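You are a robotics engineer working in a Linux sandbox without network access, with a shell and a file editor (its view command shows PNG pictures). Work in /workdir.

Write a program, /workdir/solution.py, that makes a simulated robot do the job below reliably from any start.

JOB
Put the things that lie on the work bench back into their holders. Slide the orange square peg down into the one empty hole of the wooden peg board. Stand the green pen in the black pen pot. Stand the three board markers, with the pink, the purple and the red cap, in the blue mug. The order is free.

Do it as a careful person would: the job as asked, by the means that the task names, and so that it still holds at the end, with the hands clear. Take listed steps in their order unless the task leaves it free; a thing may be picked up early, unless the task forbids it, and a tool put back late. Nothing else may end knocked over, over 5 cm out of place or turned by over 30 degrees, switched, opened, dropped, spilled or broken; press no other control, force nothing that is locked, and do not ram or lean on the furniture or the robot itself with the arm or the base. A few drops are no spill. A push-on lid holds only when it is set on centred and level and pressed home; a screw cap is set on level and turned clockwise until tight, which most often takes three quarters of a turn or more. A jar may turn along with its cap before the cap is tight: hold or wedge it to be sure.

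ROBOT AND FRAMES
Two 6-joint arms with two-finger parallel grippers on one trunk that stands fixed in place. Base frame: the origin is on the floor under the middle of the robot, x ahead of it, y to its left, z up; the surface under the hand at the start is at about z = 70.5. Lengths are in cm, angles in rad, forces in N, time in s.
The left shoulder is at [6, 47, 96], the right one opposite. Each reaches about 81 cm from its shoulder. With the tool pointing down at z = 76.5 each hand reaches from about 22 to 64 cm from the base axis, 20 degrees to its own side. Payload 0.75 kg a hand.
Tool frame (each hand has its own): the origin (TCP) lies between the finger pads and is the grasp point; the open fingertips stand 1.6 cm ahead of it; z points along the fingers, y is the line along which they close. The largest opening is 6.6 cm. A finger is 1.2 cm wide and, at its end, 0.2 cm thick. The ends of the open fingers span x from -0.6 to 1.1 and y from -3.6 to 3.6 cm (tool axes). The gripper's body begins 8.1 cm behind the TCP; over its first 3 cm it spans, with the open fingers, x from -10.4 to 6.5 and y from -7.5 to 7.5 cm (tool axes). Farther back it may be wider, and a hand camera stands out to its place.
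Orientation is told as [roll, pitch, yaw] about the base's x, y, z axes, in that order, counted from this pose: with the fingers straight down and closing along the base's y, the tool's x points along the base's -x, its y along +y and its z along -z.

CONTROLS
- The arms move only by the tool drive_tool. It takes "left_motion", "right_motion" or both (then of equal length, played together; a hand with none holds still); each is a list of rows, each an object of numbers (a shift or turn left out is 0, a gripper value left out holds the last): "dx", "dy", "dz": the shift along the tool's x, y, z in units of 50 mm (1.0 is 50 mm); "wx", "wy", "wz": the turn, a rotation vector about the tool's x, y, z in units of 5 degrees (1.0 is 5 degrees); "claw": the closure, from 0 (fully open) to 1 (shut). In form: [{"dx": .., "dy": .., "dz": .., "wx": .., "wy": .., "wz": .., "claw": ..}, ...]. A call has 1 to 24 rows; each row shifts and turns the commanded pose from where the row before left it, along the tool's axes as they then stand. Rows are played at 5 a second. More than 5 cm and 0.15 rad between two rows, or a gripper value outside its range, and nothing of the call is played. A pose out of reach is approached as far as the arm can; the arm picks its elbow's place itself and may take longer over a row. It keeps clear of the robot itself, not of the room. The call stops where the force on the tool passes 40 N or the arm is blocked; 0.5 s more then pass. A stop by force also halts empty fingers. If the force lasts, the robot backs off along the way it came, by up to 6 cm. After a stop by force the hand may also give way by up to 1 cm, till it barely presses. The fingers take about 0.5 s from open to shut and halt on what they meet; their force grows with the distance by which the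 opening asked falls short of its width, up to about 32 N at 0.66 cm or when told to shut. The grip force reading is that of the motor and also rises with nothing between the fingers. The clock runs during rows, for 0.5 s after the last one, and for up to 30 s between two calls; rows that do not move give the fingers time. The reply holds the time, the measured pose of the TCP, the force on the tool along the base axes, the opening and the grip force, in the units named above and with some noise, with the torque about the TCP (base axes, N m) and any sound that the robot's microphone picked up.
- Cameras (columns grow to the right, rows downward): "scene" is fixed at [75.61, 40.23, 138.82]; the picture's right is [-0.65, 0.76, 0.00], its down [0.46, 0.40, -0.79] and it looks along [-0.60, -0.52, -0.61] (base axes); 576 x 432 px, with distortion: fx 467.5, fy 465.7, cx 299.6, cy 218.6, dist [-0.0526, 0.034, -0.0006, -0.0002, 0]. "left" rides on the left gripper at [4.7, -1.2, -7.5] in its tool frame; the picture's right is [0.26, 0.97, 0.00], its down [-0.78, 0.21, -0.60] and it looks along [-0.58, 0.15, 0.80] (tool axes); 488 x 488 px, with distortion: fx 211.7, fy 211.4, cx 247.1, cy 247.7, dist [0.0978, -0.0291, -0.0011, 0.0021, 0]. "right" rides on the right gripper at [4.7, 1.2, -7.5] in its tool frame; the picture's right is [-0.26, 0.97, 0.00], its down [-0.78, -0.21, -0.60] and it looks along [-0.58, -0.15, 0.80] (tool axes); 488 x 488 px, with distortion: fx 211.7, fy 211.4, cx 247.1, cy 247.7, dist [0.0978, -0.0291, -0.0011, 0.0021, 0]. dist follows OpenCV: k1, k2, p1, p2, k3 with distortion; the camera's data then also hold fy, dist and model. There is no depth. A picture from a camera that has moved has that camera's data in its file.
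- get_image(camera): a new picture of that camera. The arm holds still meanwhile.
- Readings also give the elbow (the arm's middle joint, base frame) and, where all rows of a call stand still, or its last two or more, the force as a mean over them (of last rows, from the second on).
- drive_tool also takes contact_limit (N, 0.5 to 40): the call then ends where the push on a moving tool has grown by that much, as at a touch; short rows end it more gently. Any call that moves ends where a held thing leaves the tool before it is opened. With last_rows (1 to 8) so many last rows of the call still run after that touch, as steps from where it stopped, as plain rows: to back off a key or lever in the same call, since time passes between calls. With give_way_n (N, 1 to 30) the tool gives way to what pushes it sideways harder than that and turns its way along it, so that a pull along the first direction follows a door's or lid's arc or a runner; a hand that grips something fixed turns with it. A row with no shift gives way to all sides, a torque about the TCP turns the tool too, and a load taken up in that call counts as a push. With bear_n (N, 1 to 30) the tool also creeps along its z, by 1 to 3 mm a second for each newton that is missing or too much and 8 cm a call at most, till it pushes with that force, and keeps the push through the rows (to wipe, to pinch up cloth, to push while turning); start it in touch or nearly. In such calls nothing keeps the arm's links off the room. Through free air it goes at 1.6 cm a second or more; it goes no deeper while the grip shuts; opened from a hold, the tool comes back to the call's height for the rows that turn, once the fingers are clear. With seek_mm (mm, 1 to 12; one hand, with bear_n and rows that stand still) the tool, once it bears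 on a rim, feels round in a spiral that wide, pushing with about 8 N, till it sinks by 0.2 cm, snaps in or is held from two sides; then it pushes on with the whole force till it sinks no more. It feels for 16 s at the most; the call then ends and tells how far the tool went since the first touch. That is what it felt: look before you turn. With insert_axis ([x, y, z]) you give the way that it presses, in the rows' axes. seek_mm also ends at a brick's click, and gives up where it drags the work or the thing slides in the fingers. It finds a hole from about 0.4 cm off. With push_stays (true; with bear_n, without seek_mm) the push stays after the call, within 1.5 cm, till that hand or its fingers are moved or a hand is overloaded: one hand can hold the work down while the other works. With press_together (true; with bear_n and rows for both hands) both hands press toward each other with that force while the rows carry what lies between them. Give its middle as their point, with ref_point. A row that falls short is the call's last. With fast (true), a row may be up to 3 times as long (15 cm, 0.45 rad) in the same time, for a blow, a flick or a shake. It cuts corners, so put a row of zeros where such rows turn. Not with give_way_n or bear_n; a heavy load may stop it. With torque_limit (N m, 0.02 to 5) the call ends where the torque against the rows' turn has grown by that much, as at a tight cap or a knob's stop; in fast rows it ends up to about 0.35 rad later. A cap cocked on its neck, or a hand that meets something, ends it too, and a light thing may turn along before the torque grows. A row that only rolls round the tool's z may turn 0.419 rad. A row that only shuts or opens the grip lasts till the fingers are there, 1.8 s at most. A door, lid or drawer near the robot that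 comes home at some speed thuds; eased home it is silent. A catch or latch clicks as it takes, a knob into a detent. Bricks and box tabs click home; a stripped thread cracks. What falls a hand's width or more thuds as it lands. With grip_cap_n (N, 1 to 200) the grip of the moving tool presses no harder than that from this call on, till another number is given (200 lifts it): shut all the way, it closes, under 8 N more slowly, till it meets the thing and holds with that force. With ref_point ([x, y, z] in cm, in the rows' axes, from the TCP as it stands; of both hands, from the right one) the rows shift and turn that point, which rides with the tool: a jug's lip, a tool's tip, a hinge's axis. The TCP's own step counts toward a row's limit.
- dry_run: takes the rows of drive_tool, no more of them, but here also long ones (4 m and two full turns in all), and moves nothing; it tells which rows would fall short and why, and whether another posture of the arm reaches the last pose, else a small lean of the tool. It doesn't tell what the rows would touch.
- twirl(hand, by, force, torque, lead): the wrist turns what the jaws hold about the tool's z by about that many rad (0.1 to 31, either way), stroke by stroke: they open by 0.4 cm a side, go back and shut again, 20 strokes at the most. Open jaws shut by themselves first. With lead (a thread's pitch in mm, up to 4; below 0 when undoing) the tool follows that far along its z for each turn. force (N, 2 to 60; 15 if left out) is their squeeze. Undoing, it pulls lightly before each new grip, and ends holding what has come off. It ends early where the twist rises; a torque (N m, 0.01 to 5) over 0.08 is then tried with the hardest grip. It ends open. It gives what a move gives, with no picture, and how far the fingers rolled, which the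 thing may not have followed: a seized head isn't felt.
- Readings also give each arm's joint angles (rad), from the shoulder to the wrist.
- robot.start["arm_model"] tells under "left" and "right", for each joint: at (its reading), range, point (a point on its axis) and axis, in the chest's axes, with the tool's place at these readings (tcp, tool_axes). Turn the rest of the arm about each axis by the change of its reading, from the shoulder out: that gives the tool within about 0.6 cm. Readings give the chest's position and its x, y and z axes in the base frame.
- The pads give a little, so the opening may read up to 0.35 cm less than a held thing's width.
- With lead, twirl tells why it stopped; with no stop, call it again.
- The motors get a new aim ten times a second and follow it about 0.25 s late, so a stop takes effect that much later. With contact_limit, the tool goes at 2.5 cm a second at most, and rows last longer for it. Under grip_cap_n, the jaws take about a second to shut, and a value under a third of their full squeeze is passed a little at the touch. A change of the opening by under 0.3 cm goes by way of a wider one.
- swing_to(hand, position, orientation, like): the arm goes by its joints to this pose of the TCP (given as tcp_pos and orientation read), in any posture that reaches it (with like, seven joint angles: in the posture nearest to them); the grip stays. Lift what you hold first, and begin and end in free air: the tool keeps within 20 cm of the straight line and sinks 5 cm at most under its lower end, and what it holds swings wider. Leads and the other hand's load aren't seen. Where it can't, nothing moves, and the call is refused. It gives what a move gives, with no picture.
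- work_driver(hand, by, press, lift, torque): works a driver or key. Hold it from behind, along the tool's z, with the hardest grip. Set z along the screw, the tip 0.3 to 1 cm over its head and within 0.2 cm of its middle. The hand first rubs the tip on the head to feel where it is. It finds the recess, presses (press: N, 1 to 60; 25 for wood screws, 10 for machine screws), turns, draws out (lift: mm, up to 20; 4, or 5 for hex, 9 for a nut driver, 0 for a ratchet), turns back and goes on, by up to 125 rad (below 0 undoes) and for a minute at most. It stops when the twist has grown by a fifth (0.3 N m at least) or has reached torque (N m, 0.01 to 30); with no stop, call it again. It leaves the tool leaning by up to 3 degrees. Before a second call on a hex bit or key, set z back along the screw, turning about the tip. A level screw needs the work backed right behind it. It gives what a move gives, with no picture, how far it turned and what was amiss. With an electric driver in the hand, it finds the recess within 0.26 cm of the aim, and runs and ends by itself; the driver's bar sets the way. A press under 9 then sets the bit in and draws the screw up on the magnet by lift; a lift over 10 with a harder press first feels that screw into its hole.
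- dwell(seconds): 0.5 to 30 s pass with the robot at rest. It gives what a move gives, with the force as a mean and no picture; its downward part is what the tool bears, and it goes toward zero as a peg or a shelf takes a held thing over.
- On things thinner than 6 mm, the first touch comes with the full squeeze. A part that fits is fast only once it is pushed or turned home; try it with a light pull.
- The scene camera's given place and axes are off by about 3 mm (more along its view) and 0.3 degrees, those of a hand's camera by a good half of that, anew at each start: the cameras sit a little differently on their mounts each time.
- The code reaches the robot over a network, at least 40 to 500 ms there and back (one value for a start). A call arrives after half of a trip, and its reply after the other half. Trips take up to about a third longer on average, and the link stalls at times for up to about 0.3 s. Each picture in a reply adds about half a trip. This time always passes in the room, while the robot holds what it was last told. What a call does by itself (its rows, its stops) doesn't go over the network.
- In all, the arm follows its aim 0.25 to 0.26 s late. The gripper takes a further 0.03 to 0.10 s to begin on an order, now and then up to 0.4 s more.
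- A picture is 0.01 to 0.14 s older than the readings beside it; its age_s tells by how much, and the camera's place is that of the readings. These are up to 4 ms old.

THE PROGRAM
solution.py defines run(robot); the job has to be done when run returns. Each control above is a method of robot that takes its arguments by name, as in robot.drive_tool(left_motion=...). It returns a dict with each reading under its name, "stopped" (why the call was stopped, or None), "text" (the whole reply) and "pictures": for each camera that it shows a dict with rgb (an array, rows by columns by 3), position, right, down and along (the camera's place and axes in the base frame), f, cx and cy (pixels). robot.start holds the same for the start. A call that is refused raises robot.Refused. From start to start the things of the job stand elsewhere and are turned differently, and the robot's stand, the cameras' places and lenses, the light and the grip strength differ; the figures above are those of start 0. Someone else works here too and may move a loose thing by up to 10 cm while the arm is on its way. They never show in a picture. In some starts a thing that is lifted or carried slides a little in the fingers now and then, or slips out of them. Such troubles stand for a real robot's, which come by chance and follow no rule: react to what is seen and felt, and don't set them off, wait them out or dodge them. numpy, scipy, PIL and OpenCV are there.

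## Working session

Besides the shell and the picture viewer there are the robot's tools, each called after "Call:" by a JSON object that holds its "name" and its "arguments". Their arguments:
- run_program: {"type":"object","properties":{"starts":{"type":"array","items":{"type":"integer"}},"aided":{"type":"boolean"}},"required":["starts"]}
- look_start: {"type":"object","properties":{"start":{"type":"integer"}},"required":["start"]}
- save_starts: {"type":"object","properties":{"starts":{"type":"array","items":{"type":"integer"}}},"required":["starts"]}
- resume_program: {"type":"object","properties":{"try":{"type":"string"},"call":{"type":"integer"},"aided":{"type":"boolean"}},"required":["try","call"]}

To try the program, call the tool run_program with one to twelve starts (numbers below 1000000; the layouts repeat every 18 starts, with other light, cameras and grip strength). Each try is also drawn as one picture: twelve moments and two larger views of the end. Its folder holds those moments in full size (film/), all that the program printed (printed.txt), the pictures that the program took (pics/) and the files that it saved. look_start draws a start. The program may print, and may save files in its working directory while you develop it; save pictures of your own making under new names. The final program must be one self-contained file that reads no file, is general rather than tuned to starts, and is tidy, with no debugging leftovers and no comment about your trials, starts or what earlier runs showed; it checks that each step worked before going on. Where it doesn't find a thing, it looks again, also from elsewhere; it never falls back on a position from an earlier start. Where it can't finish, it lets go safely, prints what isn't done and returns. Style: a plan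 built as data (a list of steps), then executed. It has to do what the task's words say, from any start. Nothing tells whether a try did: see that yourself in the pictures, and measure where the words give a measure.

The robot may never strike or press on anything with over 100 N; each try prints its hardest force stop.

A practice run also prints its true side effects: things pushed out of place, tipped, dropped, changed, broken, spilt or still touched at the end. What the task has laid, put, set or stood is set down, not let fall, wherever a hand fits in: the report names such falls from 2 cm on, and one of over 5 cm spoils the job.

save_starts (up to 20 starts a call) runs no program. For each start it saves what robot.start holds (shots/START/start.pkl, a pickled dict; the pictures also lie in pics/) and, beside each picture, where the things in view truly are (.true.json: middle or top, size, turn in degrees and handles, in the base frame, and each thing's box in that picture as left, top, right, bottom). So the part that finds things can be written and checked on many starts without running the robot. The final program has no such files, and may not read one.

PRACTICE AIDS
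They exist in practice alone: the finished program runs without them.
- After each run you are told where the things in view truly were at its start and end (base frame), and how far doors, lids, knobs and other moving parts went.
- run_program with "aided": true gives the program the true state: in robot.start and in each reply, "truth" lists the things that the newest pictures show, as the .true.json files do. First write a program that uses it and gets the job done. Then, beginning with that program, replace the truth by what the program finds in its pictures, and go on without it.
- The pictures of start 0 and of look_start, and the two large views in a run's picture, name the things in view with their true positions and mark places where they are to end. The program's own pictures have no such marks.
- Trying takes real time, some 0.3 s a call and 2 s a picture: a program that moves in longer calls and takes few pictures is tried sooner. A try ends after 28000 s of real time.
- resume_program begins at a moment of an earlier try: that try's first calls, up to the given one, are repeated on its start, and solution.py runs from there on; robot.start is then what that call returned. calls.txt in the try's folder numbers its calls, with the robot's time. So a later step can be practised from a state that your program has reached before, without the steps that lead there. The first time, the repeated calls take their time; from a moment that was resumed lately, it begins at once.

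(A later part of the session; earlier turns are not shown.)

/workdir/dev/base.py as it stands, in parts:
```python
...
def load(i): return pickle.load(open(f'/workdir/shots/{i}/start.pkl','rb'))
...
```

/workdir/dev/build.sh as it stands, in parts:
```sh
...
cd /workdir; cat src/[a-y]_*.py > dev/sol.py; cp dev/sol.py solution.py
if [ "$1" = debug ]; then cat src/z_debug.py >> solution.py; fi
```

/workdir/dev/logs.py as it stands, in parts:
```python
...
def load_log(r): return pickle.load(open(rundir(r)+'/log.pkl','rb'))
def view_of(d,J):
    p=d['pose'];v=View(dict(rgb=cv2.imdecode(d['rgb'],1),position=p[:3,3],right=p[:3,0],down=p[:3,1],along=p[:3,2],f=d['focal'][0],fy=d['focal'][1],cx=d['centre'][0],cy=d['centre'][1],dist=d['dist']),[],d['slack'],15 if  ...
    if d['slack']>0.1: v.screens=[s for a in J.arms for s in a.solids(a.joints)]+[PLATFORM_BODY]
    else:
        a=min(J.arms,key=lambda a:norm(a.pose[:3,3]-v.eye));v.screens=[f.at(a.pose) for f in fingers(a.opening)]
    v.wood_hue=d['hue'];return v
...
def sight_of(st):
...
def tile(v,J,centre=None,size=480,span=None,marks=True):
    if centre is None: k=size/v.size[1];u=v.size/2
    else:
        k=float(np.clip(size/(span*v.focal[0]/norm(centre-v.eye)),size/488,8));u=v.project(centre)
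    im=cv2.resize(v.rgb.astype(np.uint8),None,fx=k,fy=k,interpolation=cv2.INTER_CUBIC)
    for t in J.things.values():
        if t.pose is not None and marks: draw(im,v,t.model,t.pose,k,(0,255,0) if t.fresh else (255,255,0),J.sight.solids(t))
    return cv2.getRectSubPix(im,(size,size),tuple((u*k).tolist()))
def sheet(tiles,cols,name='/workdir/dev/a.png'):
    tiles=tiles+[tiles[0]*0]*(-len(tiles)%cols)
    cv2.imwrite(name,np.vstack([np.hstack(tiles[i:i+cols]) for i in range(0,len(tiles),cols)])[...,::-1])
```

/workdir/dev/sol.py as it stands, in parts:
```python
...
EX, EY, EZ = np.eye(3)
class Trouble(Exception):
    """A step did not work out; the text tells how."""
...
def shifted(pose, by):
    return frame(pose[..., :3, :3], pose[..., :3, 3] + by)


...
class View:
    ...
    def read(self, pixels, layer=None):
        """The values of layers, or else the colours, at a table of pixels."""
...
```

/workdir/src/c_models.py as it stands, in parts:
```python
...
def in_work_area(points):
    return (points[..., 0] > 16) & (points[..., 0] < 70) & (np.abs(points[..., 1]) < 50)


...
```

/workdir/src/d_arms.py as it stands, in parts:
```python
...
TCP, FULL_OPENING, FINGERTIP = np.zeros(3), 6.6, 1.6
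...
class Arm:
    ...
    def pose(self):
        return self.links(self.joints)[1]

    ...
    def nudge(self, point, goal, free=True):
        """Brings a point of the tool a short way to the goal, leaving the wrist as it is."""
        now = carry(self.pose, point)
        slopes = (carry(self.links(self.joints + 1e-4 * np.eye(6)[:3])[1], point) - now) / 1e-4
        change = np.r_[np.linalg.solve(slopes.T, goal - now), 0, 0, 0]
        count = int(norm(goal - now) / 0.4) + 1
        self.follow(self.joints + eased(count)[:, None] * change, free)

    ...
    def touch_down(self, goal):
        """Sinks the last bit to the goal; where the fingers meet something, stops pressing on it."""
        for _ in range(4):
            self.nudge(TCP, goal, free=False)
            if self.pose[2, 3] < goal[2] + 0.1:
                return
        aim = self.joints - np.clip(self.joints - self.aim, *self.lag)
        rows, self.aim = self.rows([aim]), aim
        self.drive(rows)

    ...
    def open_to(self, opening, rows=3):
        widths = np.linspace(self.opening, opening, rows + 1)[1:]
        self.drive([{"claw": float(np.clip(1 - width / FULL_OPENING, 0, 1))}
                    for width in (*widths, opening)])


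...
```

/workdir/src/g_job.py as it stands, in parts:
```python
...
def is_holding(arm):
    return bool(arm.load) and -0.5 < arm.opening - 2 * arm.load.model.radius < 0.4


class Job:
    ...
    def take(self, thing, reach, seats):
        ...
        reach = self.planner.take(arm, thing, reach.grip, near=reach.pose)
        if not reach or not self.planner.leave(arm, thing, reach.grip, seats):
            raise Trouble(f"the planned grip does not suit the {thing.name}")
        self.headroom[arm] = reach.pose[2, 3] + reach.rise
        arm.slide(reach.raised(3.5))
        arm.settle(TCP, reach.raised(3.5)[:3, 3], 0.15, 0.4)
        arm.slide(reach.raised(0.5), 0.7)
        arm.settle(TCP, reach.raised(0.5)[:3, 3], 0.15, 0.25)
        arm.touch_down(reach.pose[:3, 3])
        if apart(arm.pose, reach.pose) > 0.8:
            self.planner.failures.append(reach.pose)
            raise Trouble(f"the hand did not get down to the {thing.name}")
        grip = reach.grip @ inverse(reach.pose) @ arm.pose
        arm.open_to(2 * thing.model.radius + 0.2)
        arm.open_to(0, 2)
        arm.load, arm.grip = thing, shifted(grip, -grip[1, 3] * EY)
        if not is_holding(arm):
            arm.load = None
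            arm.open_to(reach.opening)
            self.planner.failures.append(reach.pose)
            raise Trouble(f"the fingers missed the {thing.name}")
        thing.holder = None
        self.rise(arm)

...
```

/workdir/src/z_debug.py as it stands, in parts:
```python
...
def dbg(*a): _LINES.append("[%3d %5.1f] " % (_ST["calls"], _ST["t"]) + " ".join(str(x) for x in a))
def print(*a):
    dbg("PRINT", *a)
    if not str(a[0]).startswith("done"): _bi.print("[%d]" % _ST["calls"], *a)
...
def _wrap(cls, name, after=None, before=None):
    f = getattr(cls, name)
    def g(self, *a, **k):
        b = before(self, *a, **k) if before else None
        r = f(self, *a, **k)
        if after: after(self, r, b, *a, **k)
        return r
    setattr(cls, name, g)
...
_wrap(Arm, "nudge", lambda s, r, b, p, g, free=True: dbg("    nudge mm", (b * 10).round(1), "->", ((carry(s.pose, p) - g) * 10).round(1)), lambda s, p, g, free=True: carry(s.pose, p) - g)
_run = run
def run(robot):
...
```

Call:
{"name": "run_program", "arguments": {"starts": [25,153,155,135,100,139], "aided": true}}

```text
start 25: the program ran to its end; ended at 651 s after 233 calls; force stops 0; side effects: none; picture: runs/016_start25/film.png
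truly, at the start (base frame, cm): square peg middle [35.1, 11.6, 74.2], turned 160.0 degrees; left peg hole top [52.0, 1.5, 71.3], turned -90.0 degrees; pen middle [27.0, 23.1, 71.0], turned -32.0 degrees; pen pot middle [43.6, 13.2, 75.4], turned -111.0 degrees; board marker middle [31.9, -15.1, 71.4], turned -90.0 degrees; mug middle [50.1, -23.1, 75.2], turned 149.0 degrees; board marker middle [29.6, 0.9, 71.4], turned -90.0 degrees; board marker middle [38.6, -1.1, 71.4], turned -90.0 degrees; kitchen scale tare button middle [46.4, 31.5, 72.4], slid to -0.0 (shut 0.0, open 0.2); marker cap middle [35.5, 0.9, 71.4], turned -90.0 degrees; marker cap middle [37.8, -15.1, 71.4], turned -90.0 degrees; marker cap middle [44.5, -1.1, 71.4], turned -90.0 degrees; kitchen scale middle [55.0, 37.0, 71.4], turned -90.0 degrees; square peg middle [52.0, -4.0, 75.0], turned -90.0 degrees; square peg middle [52.0, -9.5, 75.0], turned -90.0 degrees; peg board middle [52.0, -4.0, 72.2], turned -90.0 degrees
truly, at the end (base frame, cm): square peg middle [51.9, 1.9, 75.0], turned 0.0 degrees; left peg hole top [51.9, 1.7, 71.3], turned -90.0 degrees; pen middle [44.0, 11.3, 77.6], turned -63.0 degrees; pen pot middle [43.6, 13.2, 75.4], turned -111.0 degrees; board marker middle [52.8, -21.8, 79.2], turned 150.0 degrees; mug middle [50.1, -23.1, 75.2], turned 149.0 degrees; board marker middle [52.4, -25.5, 79.2], turned 90.0 degrees; board marker middle [50.0, -23.8, 79.2], turned 44.0 degrees; kitchen scale tare button middle [46.4, 31.5, 72.4], slid to -0.0 (shut 0.0, open 0.2); trial pad middle [52.0, 77.0, 70.9], turned -87.0 degrees; kitchen scale middle [55.0, 37.0, 71.4], turned -90.0 degrees
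truly, parts that move: kitchen scale tare button slides from 0 (shut) to 2 (open) mm: -0 at the start, -0 to -0 on the way, -0 at the end; dial turns from 0 (shut) to 355 (open) degrees: 0 at the start, 0 to 0 on the way, 0 at the end
cpu 164

start 153: the program ran to its end; ended at 787 s after 265 calls; force stops 0; side effects: none; picture: runs/016_start153/film.png
truly, at the start (base frame, cm): square peg middle [41.5, -1.6, 74.2], turned 111.0 degrees; left peg hole top [52.0, -3.5, 71.3], turned -90.0 degrees; pen middle [25.3, 26.9, 71.0], turned 135.0 degrees; pen pot middle [43.0, 11.6, 75.4], turned -150.0 degrees; board marker middle [31.9, -20.1, 71.4], turned -90.0 degrees; mug middle [34.0, -32.7, 75.2], turned 170.0 degrees; board marker middle [29.6, -4.1, 71.4], turned -90.0 degrees; board marker middle [38.6, -6.1, 71.4], turned -90.0 degrees; square peg middle [52.0, -14.5, 75.0], turned -90.0 degrees; marker cap middle [37.8, -20.1, 71.4], turned -90.0 degrees; square peg middle [52.0, -9.0, 75.0], turned -90.0 degrees; kitchen scale tare button middle [46.4, 26.5, 72.4], slid to -0.0 (shut 0.0, open 0.2); marker cap middle [35.5, -4.1, 71.4], turned -90.0 degrees; peg board middle [52.0, -9.0, 72.2], turned -90.0 degrees; marker cap middle [44.5, -6.1, 71.4], turned -90.0 degrees; knobbly ball middle [69.7, -34.6, 74.2]
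truly, at the end (base frame, cm): pen middle [42.2, 9.2, 77.8], turned 65.0 degrees; pen pot middle [43.0, 11.6, 75.4], turned -150.0 degrees; board marker middle [35.7, -35.5, 79.1], turned 31.0 degrees; mug middle [34.0, -32.7, 75.2], turned 170.0 degrees; board marker middle [37.1, -34.4, 78.6], turned 33.0 degrees; board marker middle [34.2, -32.7, 79.2], turned 15.0 degrees; wooden cube middle [49.6, -71.3, 73.0], turned -82.0 degrees; marker cap middle [36.1, -31.8, 73.5], turned 33.0 degrees; kitchen scale tare button middle [46.4, 26.5, 72.4], slid to -0.0 (shut 0.0, open 0.2); knobbly ball middle [62.7, -61.1, 73.6]
truly, parts that move: kitchen scale tare button slides from 0 (shut) to 2 (open) mm: -0 at the start, -0 to -0 on the way, -0 at the end
cpu 237

start 155: the program ran to its end; ended at 511 s after 206 calls; force stops 0; side effects: none; picture: runs/016_start155/film.png
truly, at the start (base frame, cm): square peg middle [37.2, -12.4, 74.2], turned 78.0 degrees; left peg hole top [52.0, -3.5, 71.3], turned -90.0 degrees; pen middle [32.0, 8.7, 71.0], turned 158.0 degrees; pen pot middle [53.5, 12.2, 75.4], turned -54.0 degrees; board marker middle [31.9, -20.1, 71.4], turned -90.0 degrees; mug middle [41.8, -33.0, 75.2], turned -94.0 degrees; board marker middle [29.6, -4.1, 71.4], turned -90.0 degrees; board marker middle [38.6, -6.1, 71.4], turned -90.0 degrees; marker cap middle [35.5, -4.1, 71.4], turned -90.0 degrees; marker cap middle [44.5, -6.1, 71.4], turned -90.0 degrees; square peg middle [52.0, -9.0, 75.0], turned -90.0 degrees; kitchen scale tare button middle [46.4, 26.5, 72.4], slid to -0.0 (shut 0.0, open 0.2); peg board middle [52.0, -9.0, 72.2], turned -90.0 degrees; square peg middle [52.0, -14.5, 75.0], turned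 -90.0 degrees; marker cap middle [37.8, -20.1, 71.4], turned -90.0 degrees; kitchen scale middle [55.0, 32.0, 71.4], turned -90.0 degrees
truly, at the end (base frame, cm): square peg middle [51.9, -3.6, 75.0], turned 91.0 degrees; left peg hole top [52.0, -3.5, 71.3], turned -90.0 degrees; pen middle [56.1, 12.5, 77.9], turned -167.0 degrees; pen pot middle [53.5, 12.2, 75.4], turned -54.0 degrees; board marker middle [43.1, -33.4, 79.2], turned 18.0 degrees; mug middle [41.8, -33.0, 75.2], turned -94.0 degrees; board marker middle [43.5, -31.5, 78.5], turned 107.0 degrees; board marker middle [40.5, -31.9, 79.2], turned 61.0 degrees; kitchen scale tare button middle [46.4, 26.5, 72.4], slid to -0.0 (shut 0.0, open 0.2)
truly, parts that move: kitchen scale tare button slides from 0 (shut) to 2 (open) mm: -0 at the start, -0 to -0 on the way, -0 at the end; dial turns from 0 (shut) to 355 (open) degrees: 0 at the start, 0 to 0 on the way, 0 at the end
[170] trouble: the left arm stopped: stopped in row 10 (left hand): the held thing left the tool; the commanded pose is now the measured one
cpu 115

start 135: the program ran to its end; ended at 1536 s after 473 calls; force stops 0; side effects: none; picture: runs/016_start135/film.png
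truly, at the start (base frame, cm): square peg middle [41.5, -1.6, 74.2], turned 111.0 degrees; left peg hole top [52.0, -3.5, 71.3], turned -90.0 degrees; pen middle [25.3, 26.9, 71.0], turned 135.0 degrees; pen pot middle [43.0, 11.6, 75.4], turned -151.0 degrees; board marker middle [31.9, -20.1, 71.4], turned -90.0 degrees; mug middle [34.0, -32.7, 75.2], turned 170.0 degrees; board marker middle [29.6, -4.1, 71.4], turned -90.0 degrees; board marker middle [38.6, -6.1, 71.4], turned -90.0 degrees; marker cap middle [37.8, -20.1, 71.4], turned -90.0 degrees; marker cap middle [35.5, -4.1, 71.4], turned -90.0 degrees; kitchen scale tare button middle [46.4, 26.5, 72.4], slid to -0.0 (shut 0.0, open 0.2); square peg middle [52.0, -14.5, 75.0], turned -90.0 degrees; marker cap middle [44.5, -6.1, 71.4], turned -90.0 degrees; square peg middle [52.0, -9.0, 75.0], turned -90.0 degrees; peg board middle [52.0, -9.0, 72.2], turned -90.0 degrees; kitchen scale middle [55.0, 32.0, 71.4], turned -90.0 degrees
truly, at the end (base frame, cm): square peg middle [51.9, -3.6, 75.0], turned 0.0 degrees; left peg hole top [52.0, -3.5, 71.3], turned -90.0 degrees; pen middle [31.5, 59.2, 71.1], turned 48.0 degrees; pen pot middle [43.0, 11.6, 75.4], turned -151.0 degrees; board marker middle [34.7, -35.2, 79.1], turned 30.0 degrees; mug middle [34.0, -32.7, 75.2], turned 170.0 degrees; board marker middle [37.0, -34.7, 78.7], turned 51.0 degrees; board marker middle [34.1, -32.9, 79.2], turned 42.0 degrees; marker cap middle [36.4, -32.0, 73.5], turned 51.0 degrees; kitchen scale tare button middle [46.4, 26.5, 72.4], slid to -0.0 (shut 0.0, open 0.2)
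truly, parts that move: kitchen scale tare button slides from 0 (shut) to 2 (open) mm: -0 at the start, -0 to -0 on the way, -0 at the end; dial turns from 0 (shut) to 355 (open) degrees: 0 at the start, 0 to 0 on the way, 0 at the end
[187] trouble: the green pen slipped out
[200] trouble: the green pen is not where it was
[246] trouble: cannot find the green pen
[290] trouble: cannot find the green pen
[335] trouble: cannot find the green pen
[379] trouble: cannot find the green pen
[425] trouble: cannot find the green pen
[470] trouble: cannot find the green pen
[473] NOT done: green pen into the pen pot
cpu 456

start 100: the program ran to its end; ended at 494 s after 198 calls; force stops 0; side effects: none; picture: runs/016_start100/film.png
truly, at the start (base frame, cm): square peg middle [36.8, -10.2, 74.2], turned -139.0 degrees; left peg hole top [52.0, -3.5, 71.3], turned -90.0 degrees; pen middle [32.5, 29.0, 71.0], turned -128.0 degrees; pen pot middle [50.3, 7.3, 75.4], turned -69.0 degrees; board marker middle [31.9, -20.1, 71.4], turned -90.0 degrees; mug middle [40.9, -36.1, 75.2], turned -137.0 degrees; board marker middle [29.6, -4.1, 71.4], turned -90.0 degrees; board marker middle [38.6, -6.1, 71.4], turned -90.0 degrees; marker cap middle [35.5, -4.1, 71.4], turned -90.0 degrees; marker cap middle [44.5, -6.1, 71.4], turned -90.0 degrees; square peg middle [52.0, -9.0, 75.0], turned -90.0 degrees; square peg middle [52.0, -14.5, 75.0], turned -90.0 degrees; kitchen scale tare button middle [46.4, 26.5, 72.4], slid to -0.0 (shut 0.0, open 0.2); marker cap middle [37.8, -20.1, 71.4], turned -90.0 degrees; peg board middle [52.0, -9.0, 72.2], turned -90.0 degrees; knobbly ball middle [69.7, -34.6, 74.2]
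truly, at the end (base frame, cm): square peg middle [51.6, -3.7, 75.0], turned 90.0 degrees; left peg hole top [51.7, -3.6, 71.3], turned -89.0 degrees; pen middle [52.9, 7.6, 77.9], turned -170.0 degrees; pen pot middle [50.3, 7.3, 75.4], turned -69.0 degrees; board marker middle [41.3, -37.2, 79.1], turned 32.0 degrees; mug middle [40.9, -36.1, 75.2], turned -137.0 degrees; board marker middle [43.1, -36.3, 78.5], turned 60.0 degrees; board marker middle [40.5, -34.9, 79.2], turned 29.0 degrees; marker cap middle [40.5, -34.9, 73.3], turned 29.0 degrees; kitchen scale tare button middle [46.4, 26.5, 72.4], slid to -0.0 (shut 0.0, open 0.2)
truly, parts that move: kitchen scale tare button slides from 0 (shut) to 2 (open) mm: -0 at the start, -0 to -0 on the way, -0 at the end; dial turns from 0 (shut) to 355 (open) degrees: 0 at the start, 0 to 0 on the way, 0 at the end
cpu 115

start 139: the program ran to its end; ended at 597 s after 222 calls; force stops 0; side effects: none; picture: runs/016_start139/film.png
truly, at the start (base frame, cm): square peg middle [42.4, -3.0, 74.2], turned 17.0 degrees; left peg hole top [57.0, 6.5, 71.3], turned -90.0 degrees; pen middle [26.5, 15.9, 71.0], turned -36.0 degrees; pen pot middle [53.0, 18.7, 75.4], turned 151.0 degrees; board marker middle [36.9, -10.1, 71.4], turned -90.0 degrees; mug middle [49.9, -24.0, 75.2], turned -33.0 degrees; board marker middle [34.7, 5.9, 71.4], turned -90.0 degrees; board marker middle [43.7, 3.9, 71.4], turned -90.0 degrees; marker cap middle [42.8, -10.1, 71.4], turned -90.0 degrees; marker cap middle [40.5, 5.9, 71.4], turned -90.0 degrees; marker cap middle [49.5, 3.9, 71.4], turned -90.0 degrees; square peg middle [57.0, -4.5, 75.0], turned -90.0 degrees; square peg middle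 [57.0, 1.0, 75.0], turned -90.0 degrees; peg board middle [57.0, 1.0, 72.2], turned -90.0 degrees
truly, at the end (base frame, cm): square peg middle [56.9, 6.4, 75.0], turned 90.0 degrees; left peg hole top [57.0, 6.5, 71.3], turned -90.0 degrees; pen middle [53.0, 16.1, 77.8], turned -106.0 degrees; pen pot middle [53.0, 18.7, 75.4], turned 151.0 degrees; board marker middle [49.8, -21.0, 79.2], turned 164.0 degrees; mug middle [49.9, -24.0, 75.2], turned -33.0 degrees; board marker middle [47.5, -24.7, 79.2], turned 91.0 degrees; board marker middle [46.9, -22.0, 79.2], turned 45.0 degrees
truly, parts that move: kitchen scale tare button slides from 0 (shut) to 2 (open) mm: -0 at the start, -0 to -0 on the way, -0 at the end
cpu 152
```

```bash
cd /workdir && grep -A24 -m1 "TAKE green" runs/016_start135/log.txt | grep -v "calib\|nudge\|PRINT" | cut -c1-230; cd dev; python - <<'E'
from logs import *
L=load_log('016_start135')
for k,e in enumerate(L[20:32],20):
    print(k,e['call'],[(t['centre'],t.get('yaw')) for t in e['truth'] if t['name']=='pen'])
E
grep "^\[[ 0-9]* [ 0-9.]*\] \(TAKE\|LET\|RAISE\)" ../runs/016_start153/log.txt | cut -c1-120; grep -c "look#" ../runs/016_start153/log.txt
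```

```text
[168 423.5] TAKE green pen left end-1 d4.9 a90 f-1 cost1.3 at[29.79 21.34 72.22] q[0.81 0.49 2.19 0.03 0.44 0.05]
[175 448.8] look#24 1.4s green pen moved [-0.37  0.36  0.  ]
[187 475.2] took width 0.27
[187 475.2] RAISE the green pen slipped out
[188 475.2] look#25 3.0s green pen LOST
[191 487.9] look#26 2.9s green pen LOST
[195 499.7] look#27 2.9s green pen at [25.98 51.37 71.  ]
[195 499.7] TAKE green pen left end+1 d-4.3 a80 f+1 cost2.6 at[28.91 54.56 72.3 ] q[-0.44  0.4   2.44  0.18  0.43 -2.86]
[200 518.4] look#28 4.9s green pen unseen
[200 518.4] RAISE the green pen is not where it was
[204 539.6] look#29 2.7s green pen unseen
[205 539.6] look#30 3.0s green pen unseen
[206 539.6] look#31 3.0s green pen unseen
20 152 [([25.3, 26.9, 71.0], 135.0)]
21 162 [([25.3, 26.9, 71.0], 135.0)]
22 167 [([25.3, 26.9, 71.0], 135.0)]
23 168 [([25.3, 26.9, 71.0], 135.0)]
24 175 [([25.3, 26.9, 71.0], 135.0)]
25 188 [([25.0, 26.6, 76.3], 134.0)]
26 191 [([12.8, 31.8, 100.5], 109.0)]
27 195 [([36.9, 20.1, 93.0], 43.0)]
28 200 [([31.5, 59.2, 71.1], 48.0)]
29 204 [([31.5, 59.2, 71.1], 48.0)]
30 205 [([31.5, 59.2, 71.1], 48.0)]
31 206 [([31.5, 59.2, 71.1], 48.0)]
[ 38 137.5] TAKE orange peg right end-1 d2.2 a55 f-1 cost0.2 at[40.74 -1.39 76.46] q[ 1.03  0.81  1.74 -2.09  0.53  2.56
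[ 88 283.8] LET GO foot [51.86 -3.   71.59] width 2.09
[107 347.5] TAKE pink marker right end+1 d-5.1 a90 f+1 cost0.1 at[ 27.33 -19.57  72.22] q[0.87 0.54 2.11 0.06 0.51 0.91]
[130 408.9] LET GO foot [ 36.06 -33.34  71.99] width 1.49
[144 454.5] TAKE purple marker right end+1 d-5.1 a90 f+1 cost1.7 at[25.17 -3.53 72.22] q[1.12 0.79 1.54 0.06 0.83 1.18]
[173 530.0] LET GO foot [ 34.87 -29.37  72.43] width 1.5
[187 576.5] TAKE red marker right end+1 d-5.3 a80 f+1 cost0.1 at[34.04 -5.69 72.3 ] q[ 1.    0.81  1.51 -0.16  0.76  1.1
[220 657.6] LET GO foot [ 33.93 -32.58  72.01] width 1.51
[233 699.9] TAKE green pen left end-1 d4.9 a90 f-1 cost1.5 at[28.73 23.75 72.22] q[0.8  0.5  2.2  0.04 0.4  0.03]
[256 755.7] LET GO foot [42.6  11.4  71.87] width 1.06
45
```

View /workdir/runs/016_start135/film.png

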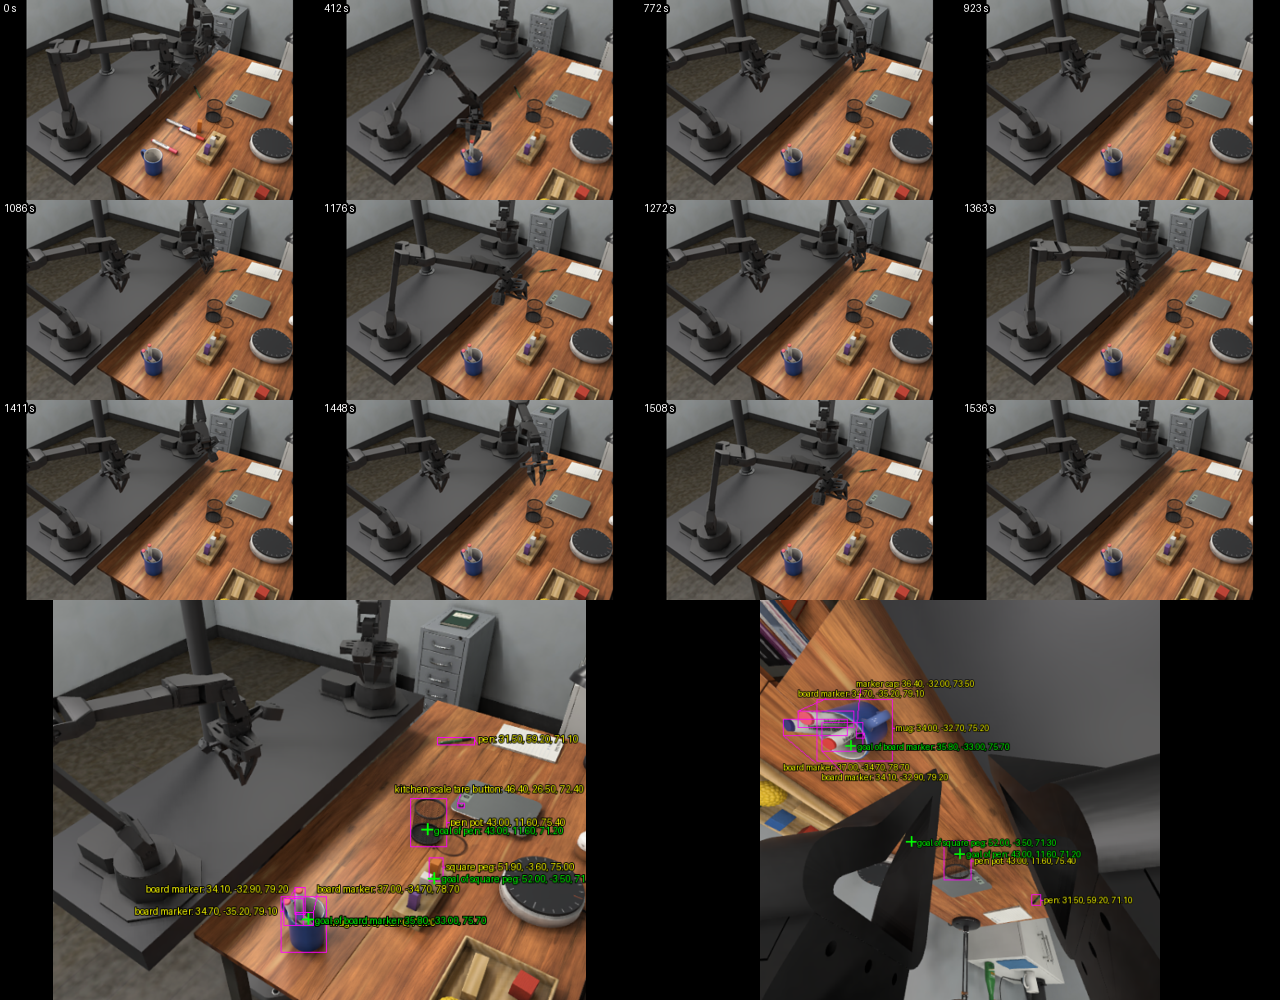

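```bash
cd /workdir && sed -n '/^\[175/,/^\[188/p' runs/016_start135/log.txt | cut -c1-130; sed -n '176,190p' runs/016_start135/calls.txt | cut -c1-100; grep -h "took width" runs/01[1-6]*/log.txt | awk '{print $NF}' | sort -n | uniq -c | tr '\n' ';'; cd dev; python - <<'E'
from logs import *
L=load_log('016_start135');tiles=[]
for k in (24,27):
    e=L[k];J=sight_of(e['after']);v=view_of(e['views'][0],J);tiles.append(tile(v,J,None,600,marks=k==24))
sheet(tiles,2)
E
```

```text
[175 448.8] look#24 1.4s green pen moved [-0.37  0.36  0.  ]
[177 456.4]     nudge mm [ 1.5 -0.3  1.2] -> [ 1.   0.  -0.7]
[179 460.8]     nudge mm [ 2.  -3.2  1.9] -> [ 2.  -0.7 -0.2]
[180 462.4]     nudge mm [ 2.  -0.7 -0.2] -> [-1.1  2.3 -1.3]
[181 464.0]     nudge mm [-1.1  2.3 -1.3] -> [-1.   1.7 -1. ]
[182 465.6]     nudge mm [-1.   1.7 -1. ] -> [-0.4 -0.1 -0.1]
[183 467.4]     nudge mm [-0.4 -0.1  4.9] -> [-0.2 -0.6  1.4]
[184 469.0]     nudge mm [-0.2 -0.6  1.4] -> [ 0.9 -1.3  0.3]
[187 475.2] took width 0.27
[187 475.2] RAISE the green pen slipped out
[187 475.2] PRINT trouble: the green pen slipped out
[188 475.2] look#25 3.0s green pen LOST
176 454.8 s drive_tool
177 456.4 s drive_tool
178 459.0 s drive_tool
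179 460.8 s drive_tool
180 462.4 s drive_tool
181 464.0 s drive_tool
182 465.6 s drive_tool
183 467.4 s drive_tool
184 469.0 s drive_tool
185 470.8 s drive_tool
186 472.4 s drive_tool
187 475.2 s drive_tool
188 475.5 s get_image
189 484.6 s drive_tool
190 487.9 s drive_tool
      1 0.27;      1 0.78;      1 0.81;      1 0.83;      1 0.85;      1 0.86;      3 0.87;      1 0.9;      1 1.06;      1 1.07;      3 1.09;      3 1.11;      1 1.13;      2 1.47;      1 1.48;      5 1.49;      6 1.5;      8 1.51;     12 1.52;      9 1.53;      9 1.54;      1 1.55;      1 1.57;      1 1.69;      1 1.7;      1 1.71;      1 2.05;      1 2.07;      4 2.08;      5 2.09;      3 2.1;      2 2.11;      3 2.12;
```

View /workdir/dev/a.png

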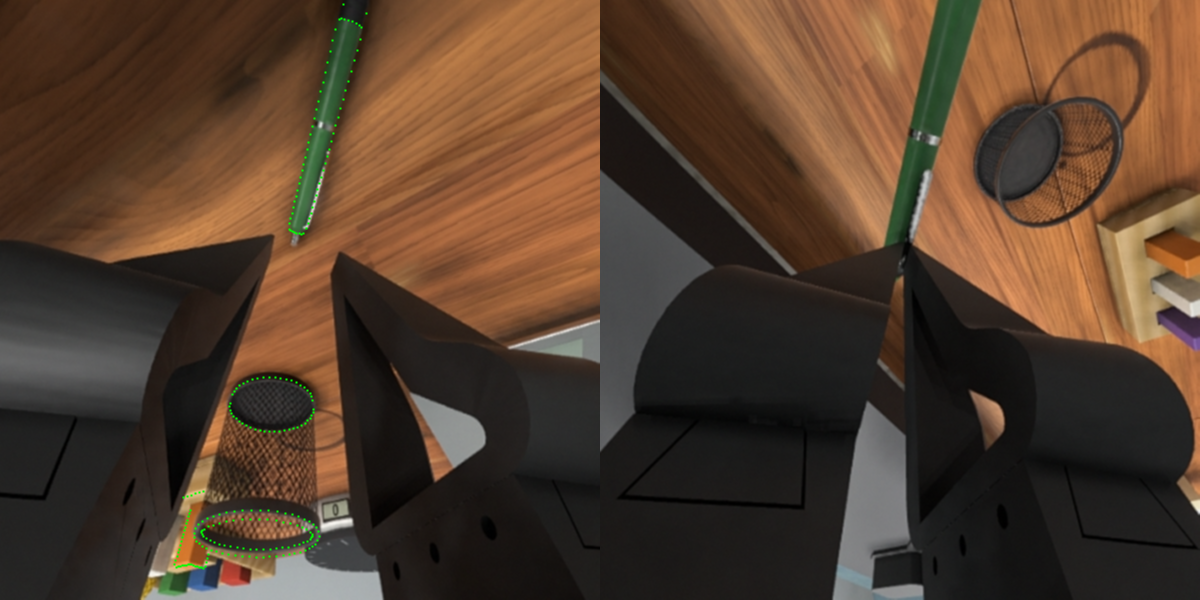

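```bash
cd /workdir && python - <<'E'
p='src/d_arms.py';s=open(p).read()
s=s.replace('''        for _ in range(4):
            self.nudge(TCP, goal, free=False)
            if self.pose[2, 3] < goal[2] + 0.1:
                return
''','''        for _ in range(3):
            self.nudge(TCP, goal, free=False)
            if self.pose[2, 3] < goal[2] + 0.1:
                break
''')
open(p,'w').write(s)
p='src/g_job.py';s=open(p).read()
s=s.replace('''    return bool(arm.load) and -0.5 < arm.opening - 2 * arm.load.model.radius < 0.4
''','''    return bool(arm.load) and arm.opening > 0.12
''')
s=s.replace('''        arm.touch_down(reach.pose[:3, 3])
''','''        # Only fingertips that touch the bench get round something as thin as the pen.
        arm.touch_down(reach.pose[:3, 3] - max(0.85 - thing.model.radius, 0) * EZ)
''')
s=s.replace('''        arm.load, arm.grip = thing, shifted(grip, -grip[1, 3] * EY)
        if not is_holding(arm):
            arm.load = None
            arm.open_to(reach.opening)
            self.planner.failures.append(reach.pose)
            raise Trouble(f"the fingers missed the {thing.name}")
        thing.holder = None
''','''        if not -0.5 < arm.opening - 2 * thing.model.radius < 0.4:
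            arm.open_to(reach.opening)
            self.planner.failures.append(reach.pose)
            raise Trouble(f"the fingers missed the {thing.name}")
        arm.load, arm.grip, thing.holder = thing, shifted(grip, -grip[1, 3] * EY), None
''')
open(p,'w').write(s)
p='src/c_models.py';s=open(p).read()
s=s.replace("(np.abs(points[..., 1]) < 50)","(np.abs(points[..., 1]) < 70)")
open(p,'w').write(s)
p='src/z_debug.py';s=open(p).read()
s=s.replace('''_run = run''','''_wrap(Arm, "open_to", lambda s, r, b, o, rows=3: o == 0 and dbg("shut to", s.opening))
_run = run''')
open(p,'w').write(s)
E
sed -n '1,/TAKE pink/p' runs/016_start153/log.txt | cut -c1-170 | grep -v "^.\{12\}   calib none" | awk '/nudge/{n++; if(NR<45||n%1==0&&NR<62) next} 1' | head -70
```

```text
[  3   3.6] look#0 3.7s peg board LOST; blue mug LOST; pen pot at [42.89 12.03 70.5 ]; orange peg at [41.19 -1.03 74.25]; green pen LOST; pink marker at [ 32.47 -19.73  7
[  3   3.6]   calib none
[  6  19.4]   calib right 1 s1.000 pred 0.89/5.01 res 0.29/0.52
[  9  29.8]   calib none
[ 11  35.4]   calib right 2 s1.001 pred 0.67/0.64 res 0.33/0.47
[ 14  45.6]   calib right 3 s1.004 pred 0.36/0.26 res 0.19/0.16
[ 17  53.6]   calib right 4 s1.002 pred 0.26/0.61 res 0.11/0.22
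[ 18  53.6] look#1 4.0s peg board at [51.81 -8.67 70.5 ]; blue mug LOST; green pen LOST
[ 18  53.6]   calib left 1 s1.003 pred 0.70/3.51 res 0.17/0.20
[ 23  77.5]   calib left 2 s1.004 pred 0.08/0.46 res 0.16/0.30
[ 26  88.1]   calib left 3 s1.004 pred 0.17/0.29 res 0.17/0.32
[ 28  93.4]   calib left 4 s1.004 pred 0.22/0.15 res 0.08/0.09
[ 29  93.4] look#2 11.7s peg board unseen; blue mug LOST; green pen LOST
[ 30  93.4] look#3 3.0s peg board unseen; blue mug LOST; green pen LOST; pink marker unseen
[ 33 119.2] look#4 3.7s peg board unseen; blue mug LOST; green pen LOST; pink marker unseen
[ 37 137.5]   calib right 5 s1.004 pred 0.37/0.46 res 0.20/0.26
[ 38 137.5] look#5 3.4s blue mug LOST; green pen LOST
[ 38 137.5] TAKE orange peg right end-1 d2.2 a55 f-1 cost0.2 at[40.74 -1.39 76.46] q[ 1.03  0.81  1.74 -2.09  0.53  2.56]
[ 43 156.8]   calib none
[ 44 156.8] look#6 6.1s blue mug LOST; pen pot moved [0.31 0.39 0.  ]; green pen LOST; pink marker unseen
[ 50 175.3] took width 2.11
[ 50 175.3] aim right end-1 d2.2 a55 f-1 cost0.3 at[51.62 -3.1  77.36] q[ 0.95  1.03  1.18 -1.24  0.81  1.93]
[ 52 180.5]   calib right 6 s1.005 pred 0.29/0.71 res 0.20/0.62
[ 53 180.5] look#7 5.9s peg board unseen; blue mug LOST; green pen LOST; pink marker unseen; HOLD orange peg d[-0.14  0.03 -0.17] [0.8 1.8 0.4]
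[ 54 180.5] look#8 3.1s peg board unseen; blue mug LOST; orange peg unseen; green pen LOST; pink marker unseen; HOLD orange peg d[0. 0. 0.] [0. 0. 0.]
[ 59 208.3] look#9 1.9s peg board unseen; blue mug LOST; orange peg unseen; green pen LOST; HOLD orange peg d[0. 0. 0.] [0. 0. 0.]
[ 63 224.7]   calib right 7 s1.004 pred 0.29/0.65 res 0.28/0.54
[ 64 224.7] look#10 5.1s peg board moved [-0.65 -0.05  0.  ]; blue mug LOST; green pen LOST; HOLD orange peg d[ 0.04 -0.02 -0.09] [ 0.2 -0.4 -0.2]
[ 64 224.7] aim right end-1 d2.0 a56 f-1 cost0.6 at[51.1  -3.18 77.12] q[ 0.96  1.02  1.22 -1.3   0.8   2.  ]
[ 68 243.1]   calib none
[ 69 243.1] look#11 6.6s peg board unseen; blue mug LOST; green pen LOST; pink marker unseen; HOLD orange peg d[-0.01  0.04  0.04] [-0.4  0.8  0.1]
[ 69 243.1] aim right end-1 d2.0 a57 f-1 cost0.4 at[51.04 -3.2  77.12] q[ 0.96  1.02  1.22 -1.32  0.82  2.01]
[ 74 258.2]   calib right 8 s1.005 pred 0.37/1.21 res 0.43/1.18
[ 75 258.2] look#12 4.3s blue mug LOST; green pen LOST; pink marker unseen; HOLD orange peg d[-0.02 -0.02 -0.03] [ 0.8 -1.   0.3]
[ 75 258.2] aim right end-1 d2.0 a56 f-1 cost0.6 at[51.3  -3.09 77.14] q[ 0.95  1.02  1.22 -1.29  0.79  1.98]
[ 88 283.8] LET GO foot [51.86 -3.   71.59] width 2.09
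[ 92 290.9]   calib right 9 s1.005 pred 0.22/0.60 res 0.23/0.57
[ 93 290.9] look#13 6.2s peg board unseen; blue mug LOST; green pen LOST; pink marker unseen
[ 94 290.9] look#14 3.2s peg board unseen; blue mug LOST; orange peg unseen; green pen LOST; pink marker unseen
[ 99 319.1] look#15 3.5s peg board unseen; blue mug LOST; orange peg unseen; green pen LOST; pink marker unseen
[103 336.2]   calib right 10 s1.006 pred 0.20/0.09 res 0.14/0.06
[104 336.2] look#16 5.2s blue mug LOST; green pen LOST; purple marker unseen
[106 347.5]   calib right 11 s1.006 pred 0.14/0.12 res 0.12/0.12
[107 347.5] look#17 4.9s peg board unseen; blue mug at [ 35.53 -32.54  70.5 ]; green pen at [25.39 26.94 71.  ]
[107 347.5] TAKE pink marker right end+1 d-5.1 a90 f+1 cost0.1 at[ 27.33 -19.57  72.22] q[0.87 0.54 2.11 0.06 0.51 0.91]
```

```bash
cd /workdir && wc -l src/*.py && cat dev/build.sh
```

```text
   171 src/a_geometry.py
   244 src/b_pictures.py
   507 src/c_models.py
   259 src/d_arms.py
   227 src/e_sight.py
   269 src/f_planner.py
   351 src/g_job.py
    68 src/z_debug.py
  2096 total
#!/bin/bash
cd /workdir; cat src/[a-y]_*.py > dev/sol.py; cp dev/sol.py solution.py
if [ "$1" = debug ]; then cat src/z_debug.py >> solution.py; fi
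```

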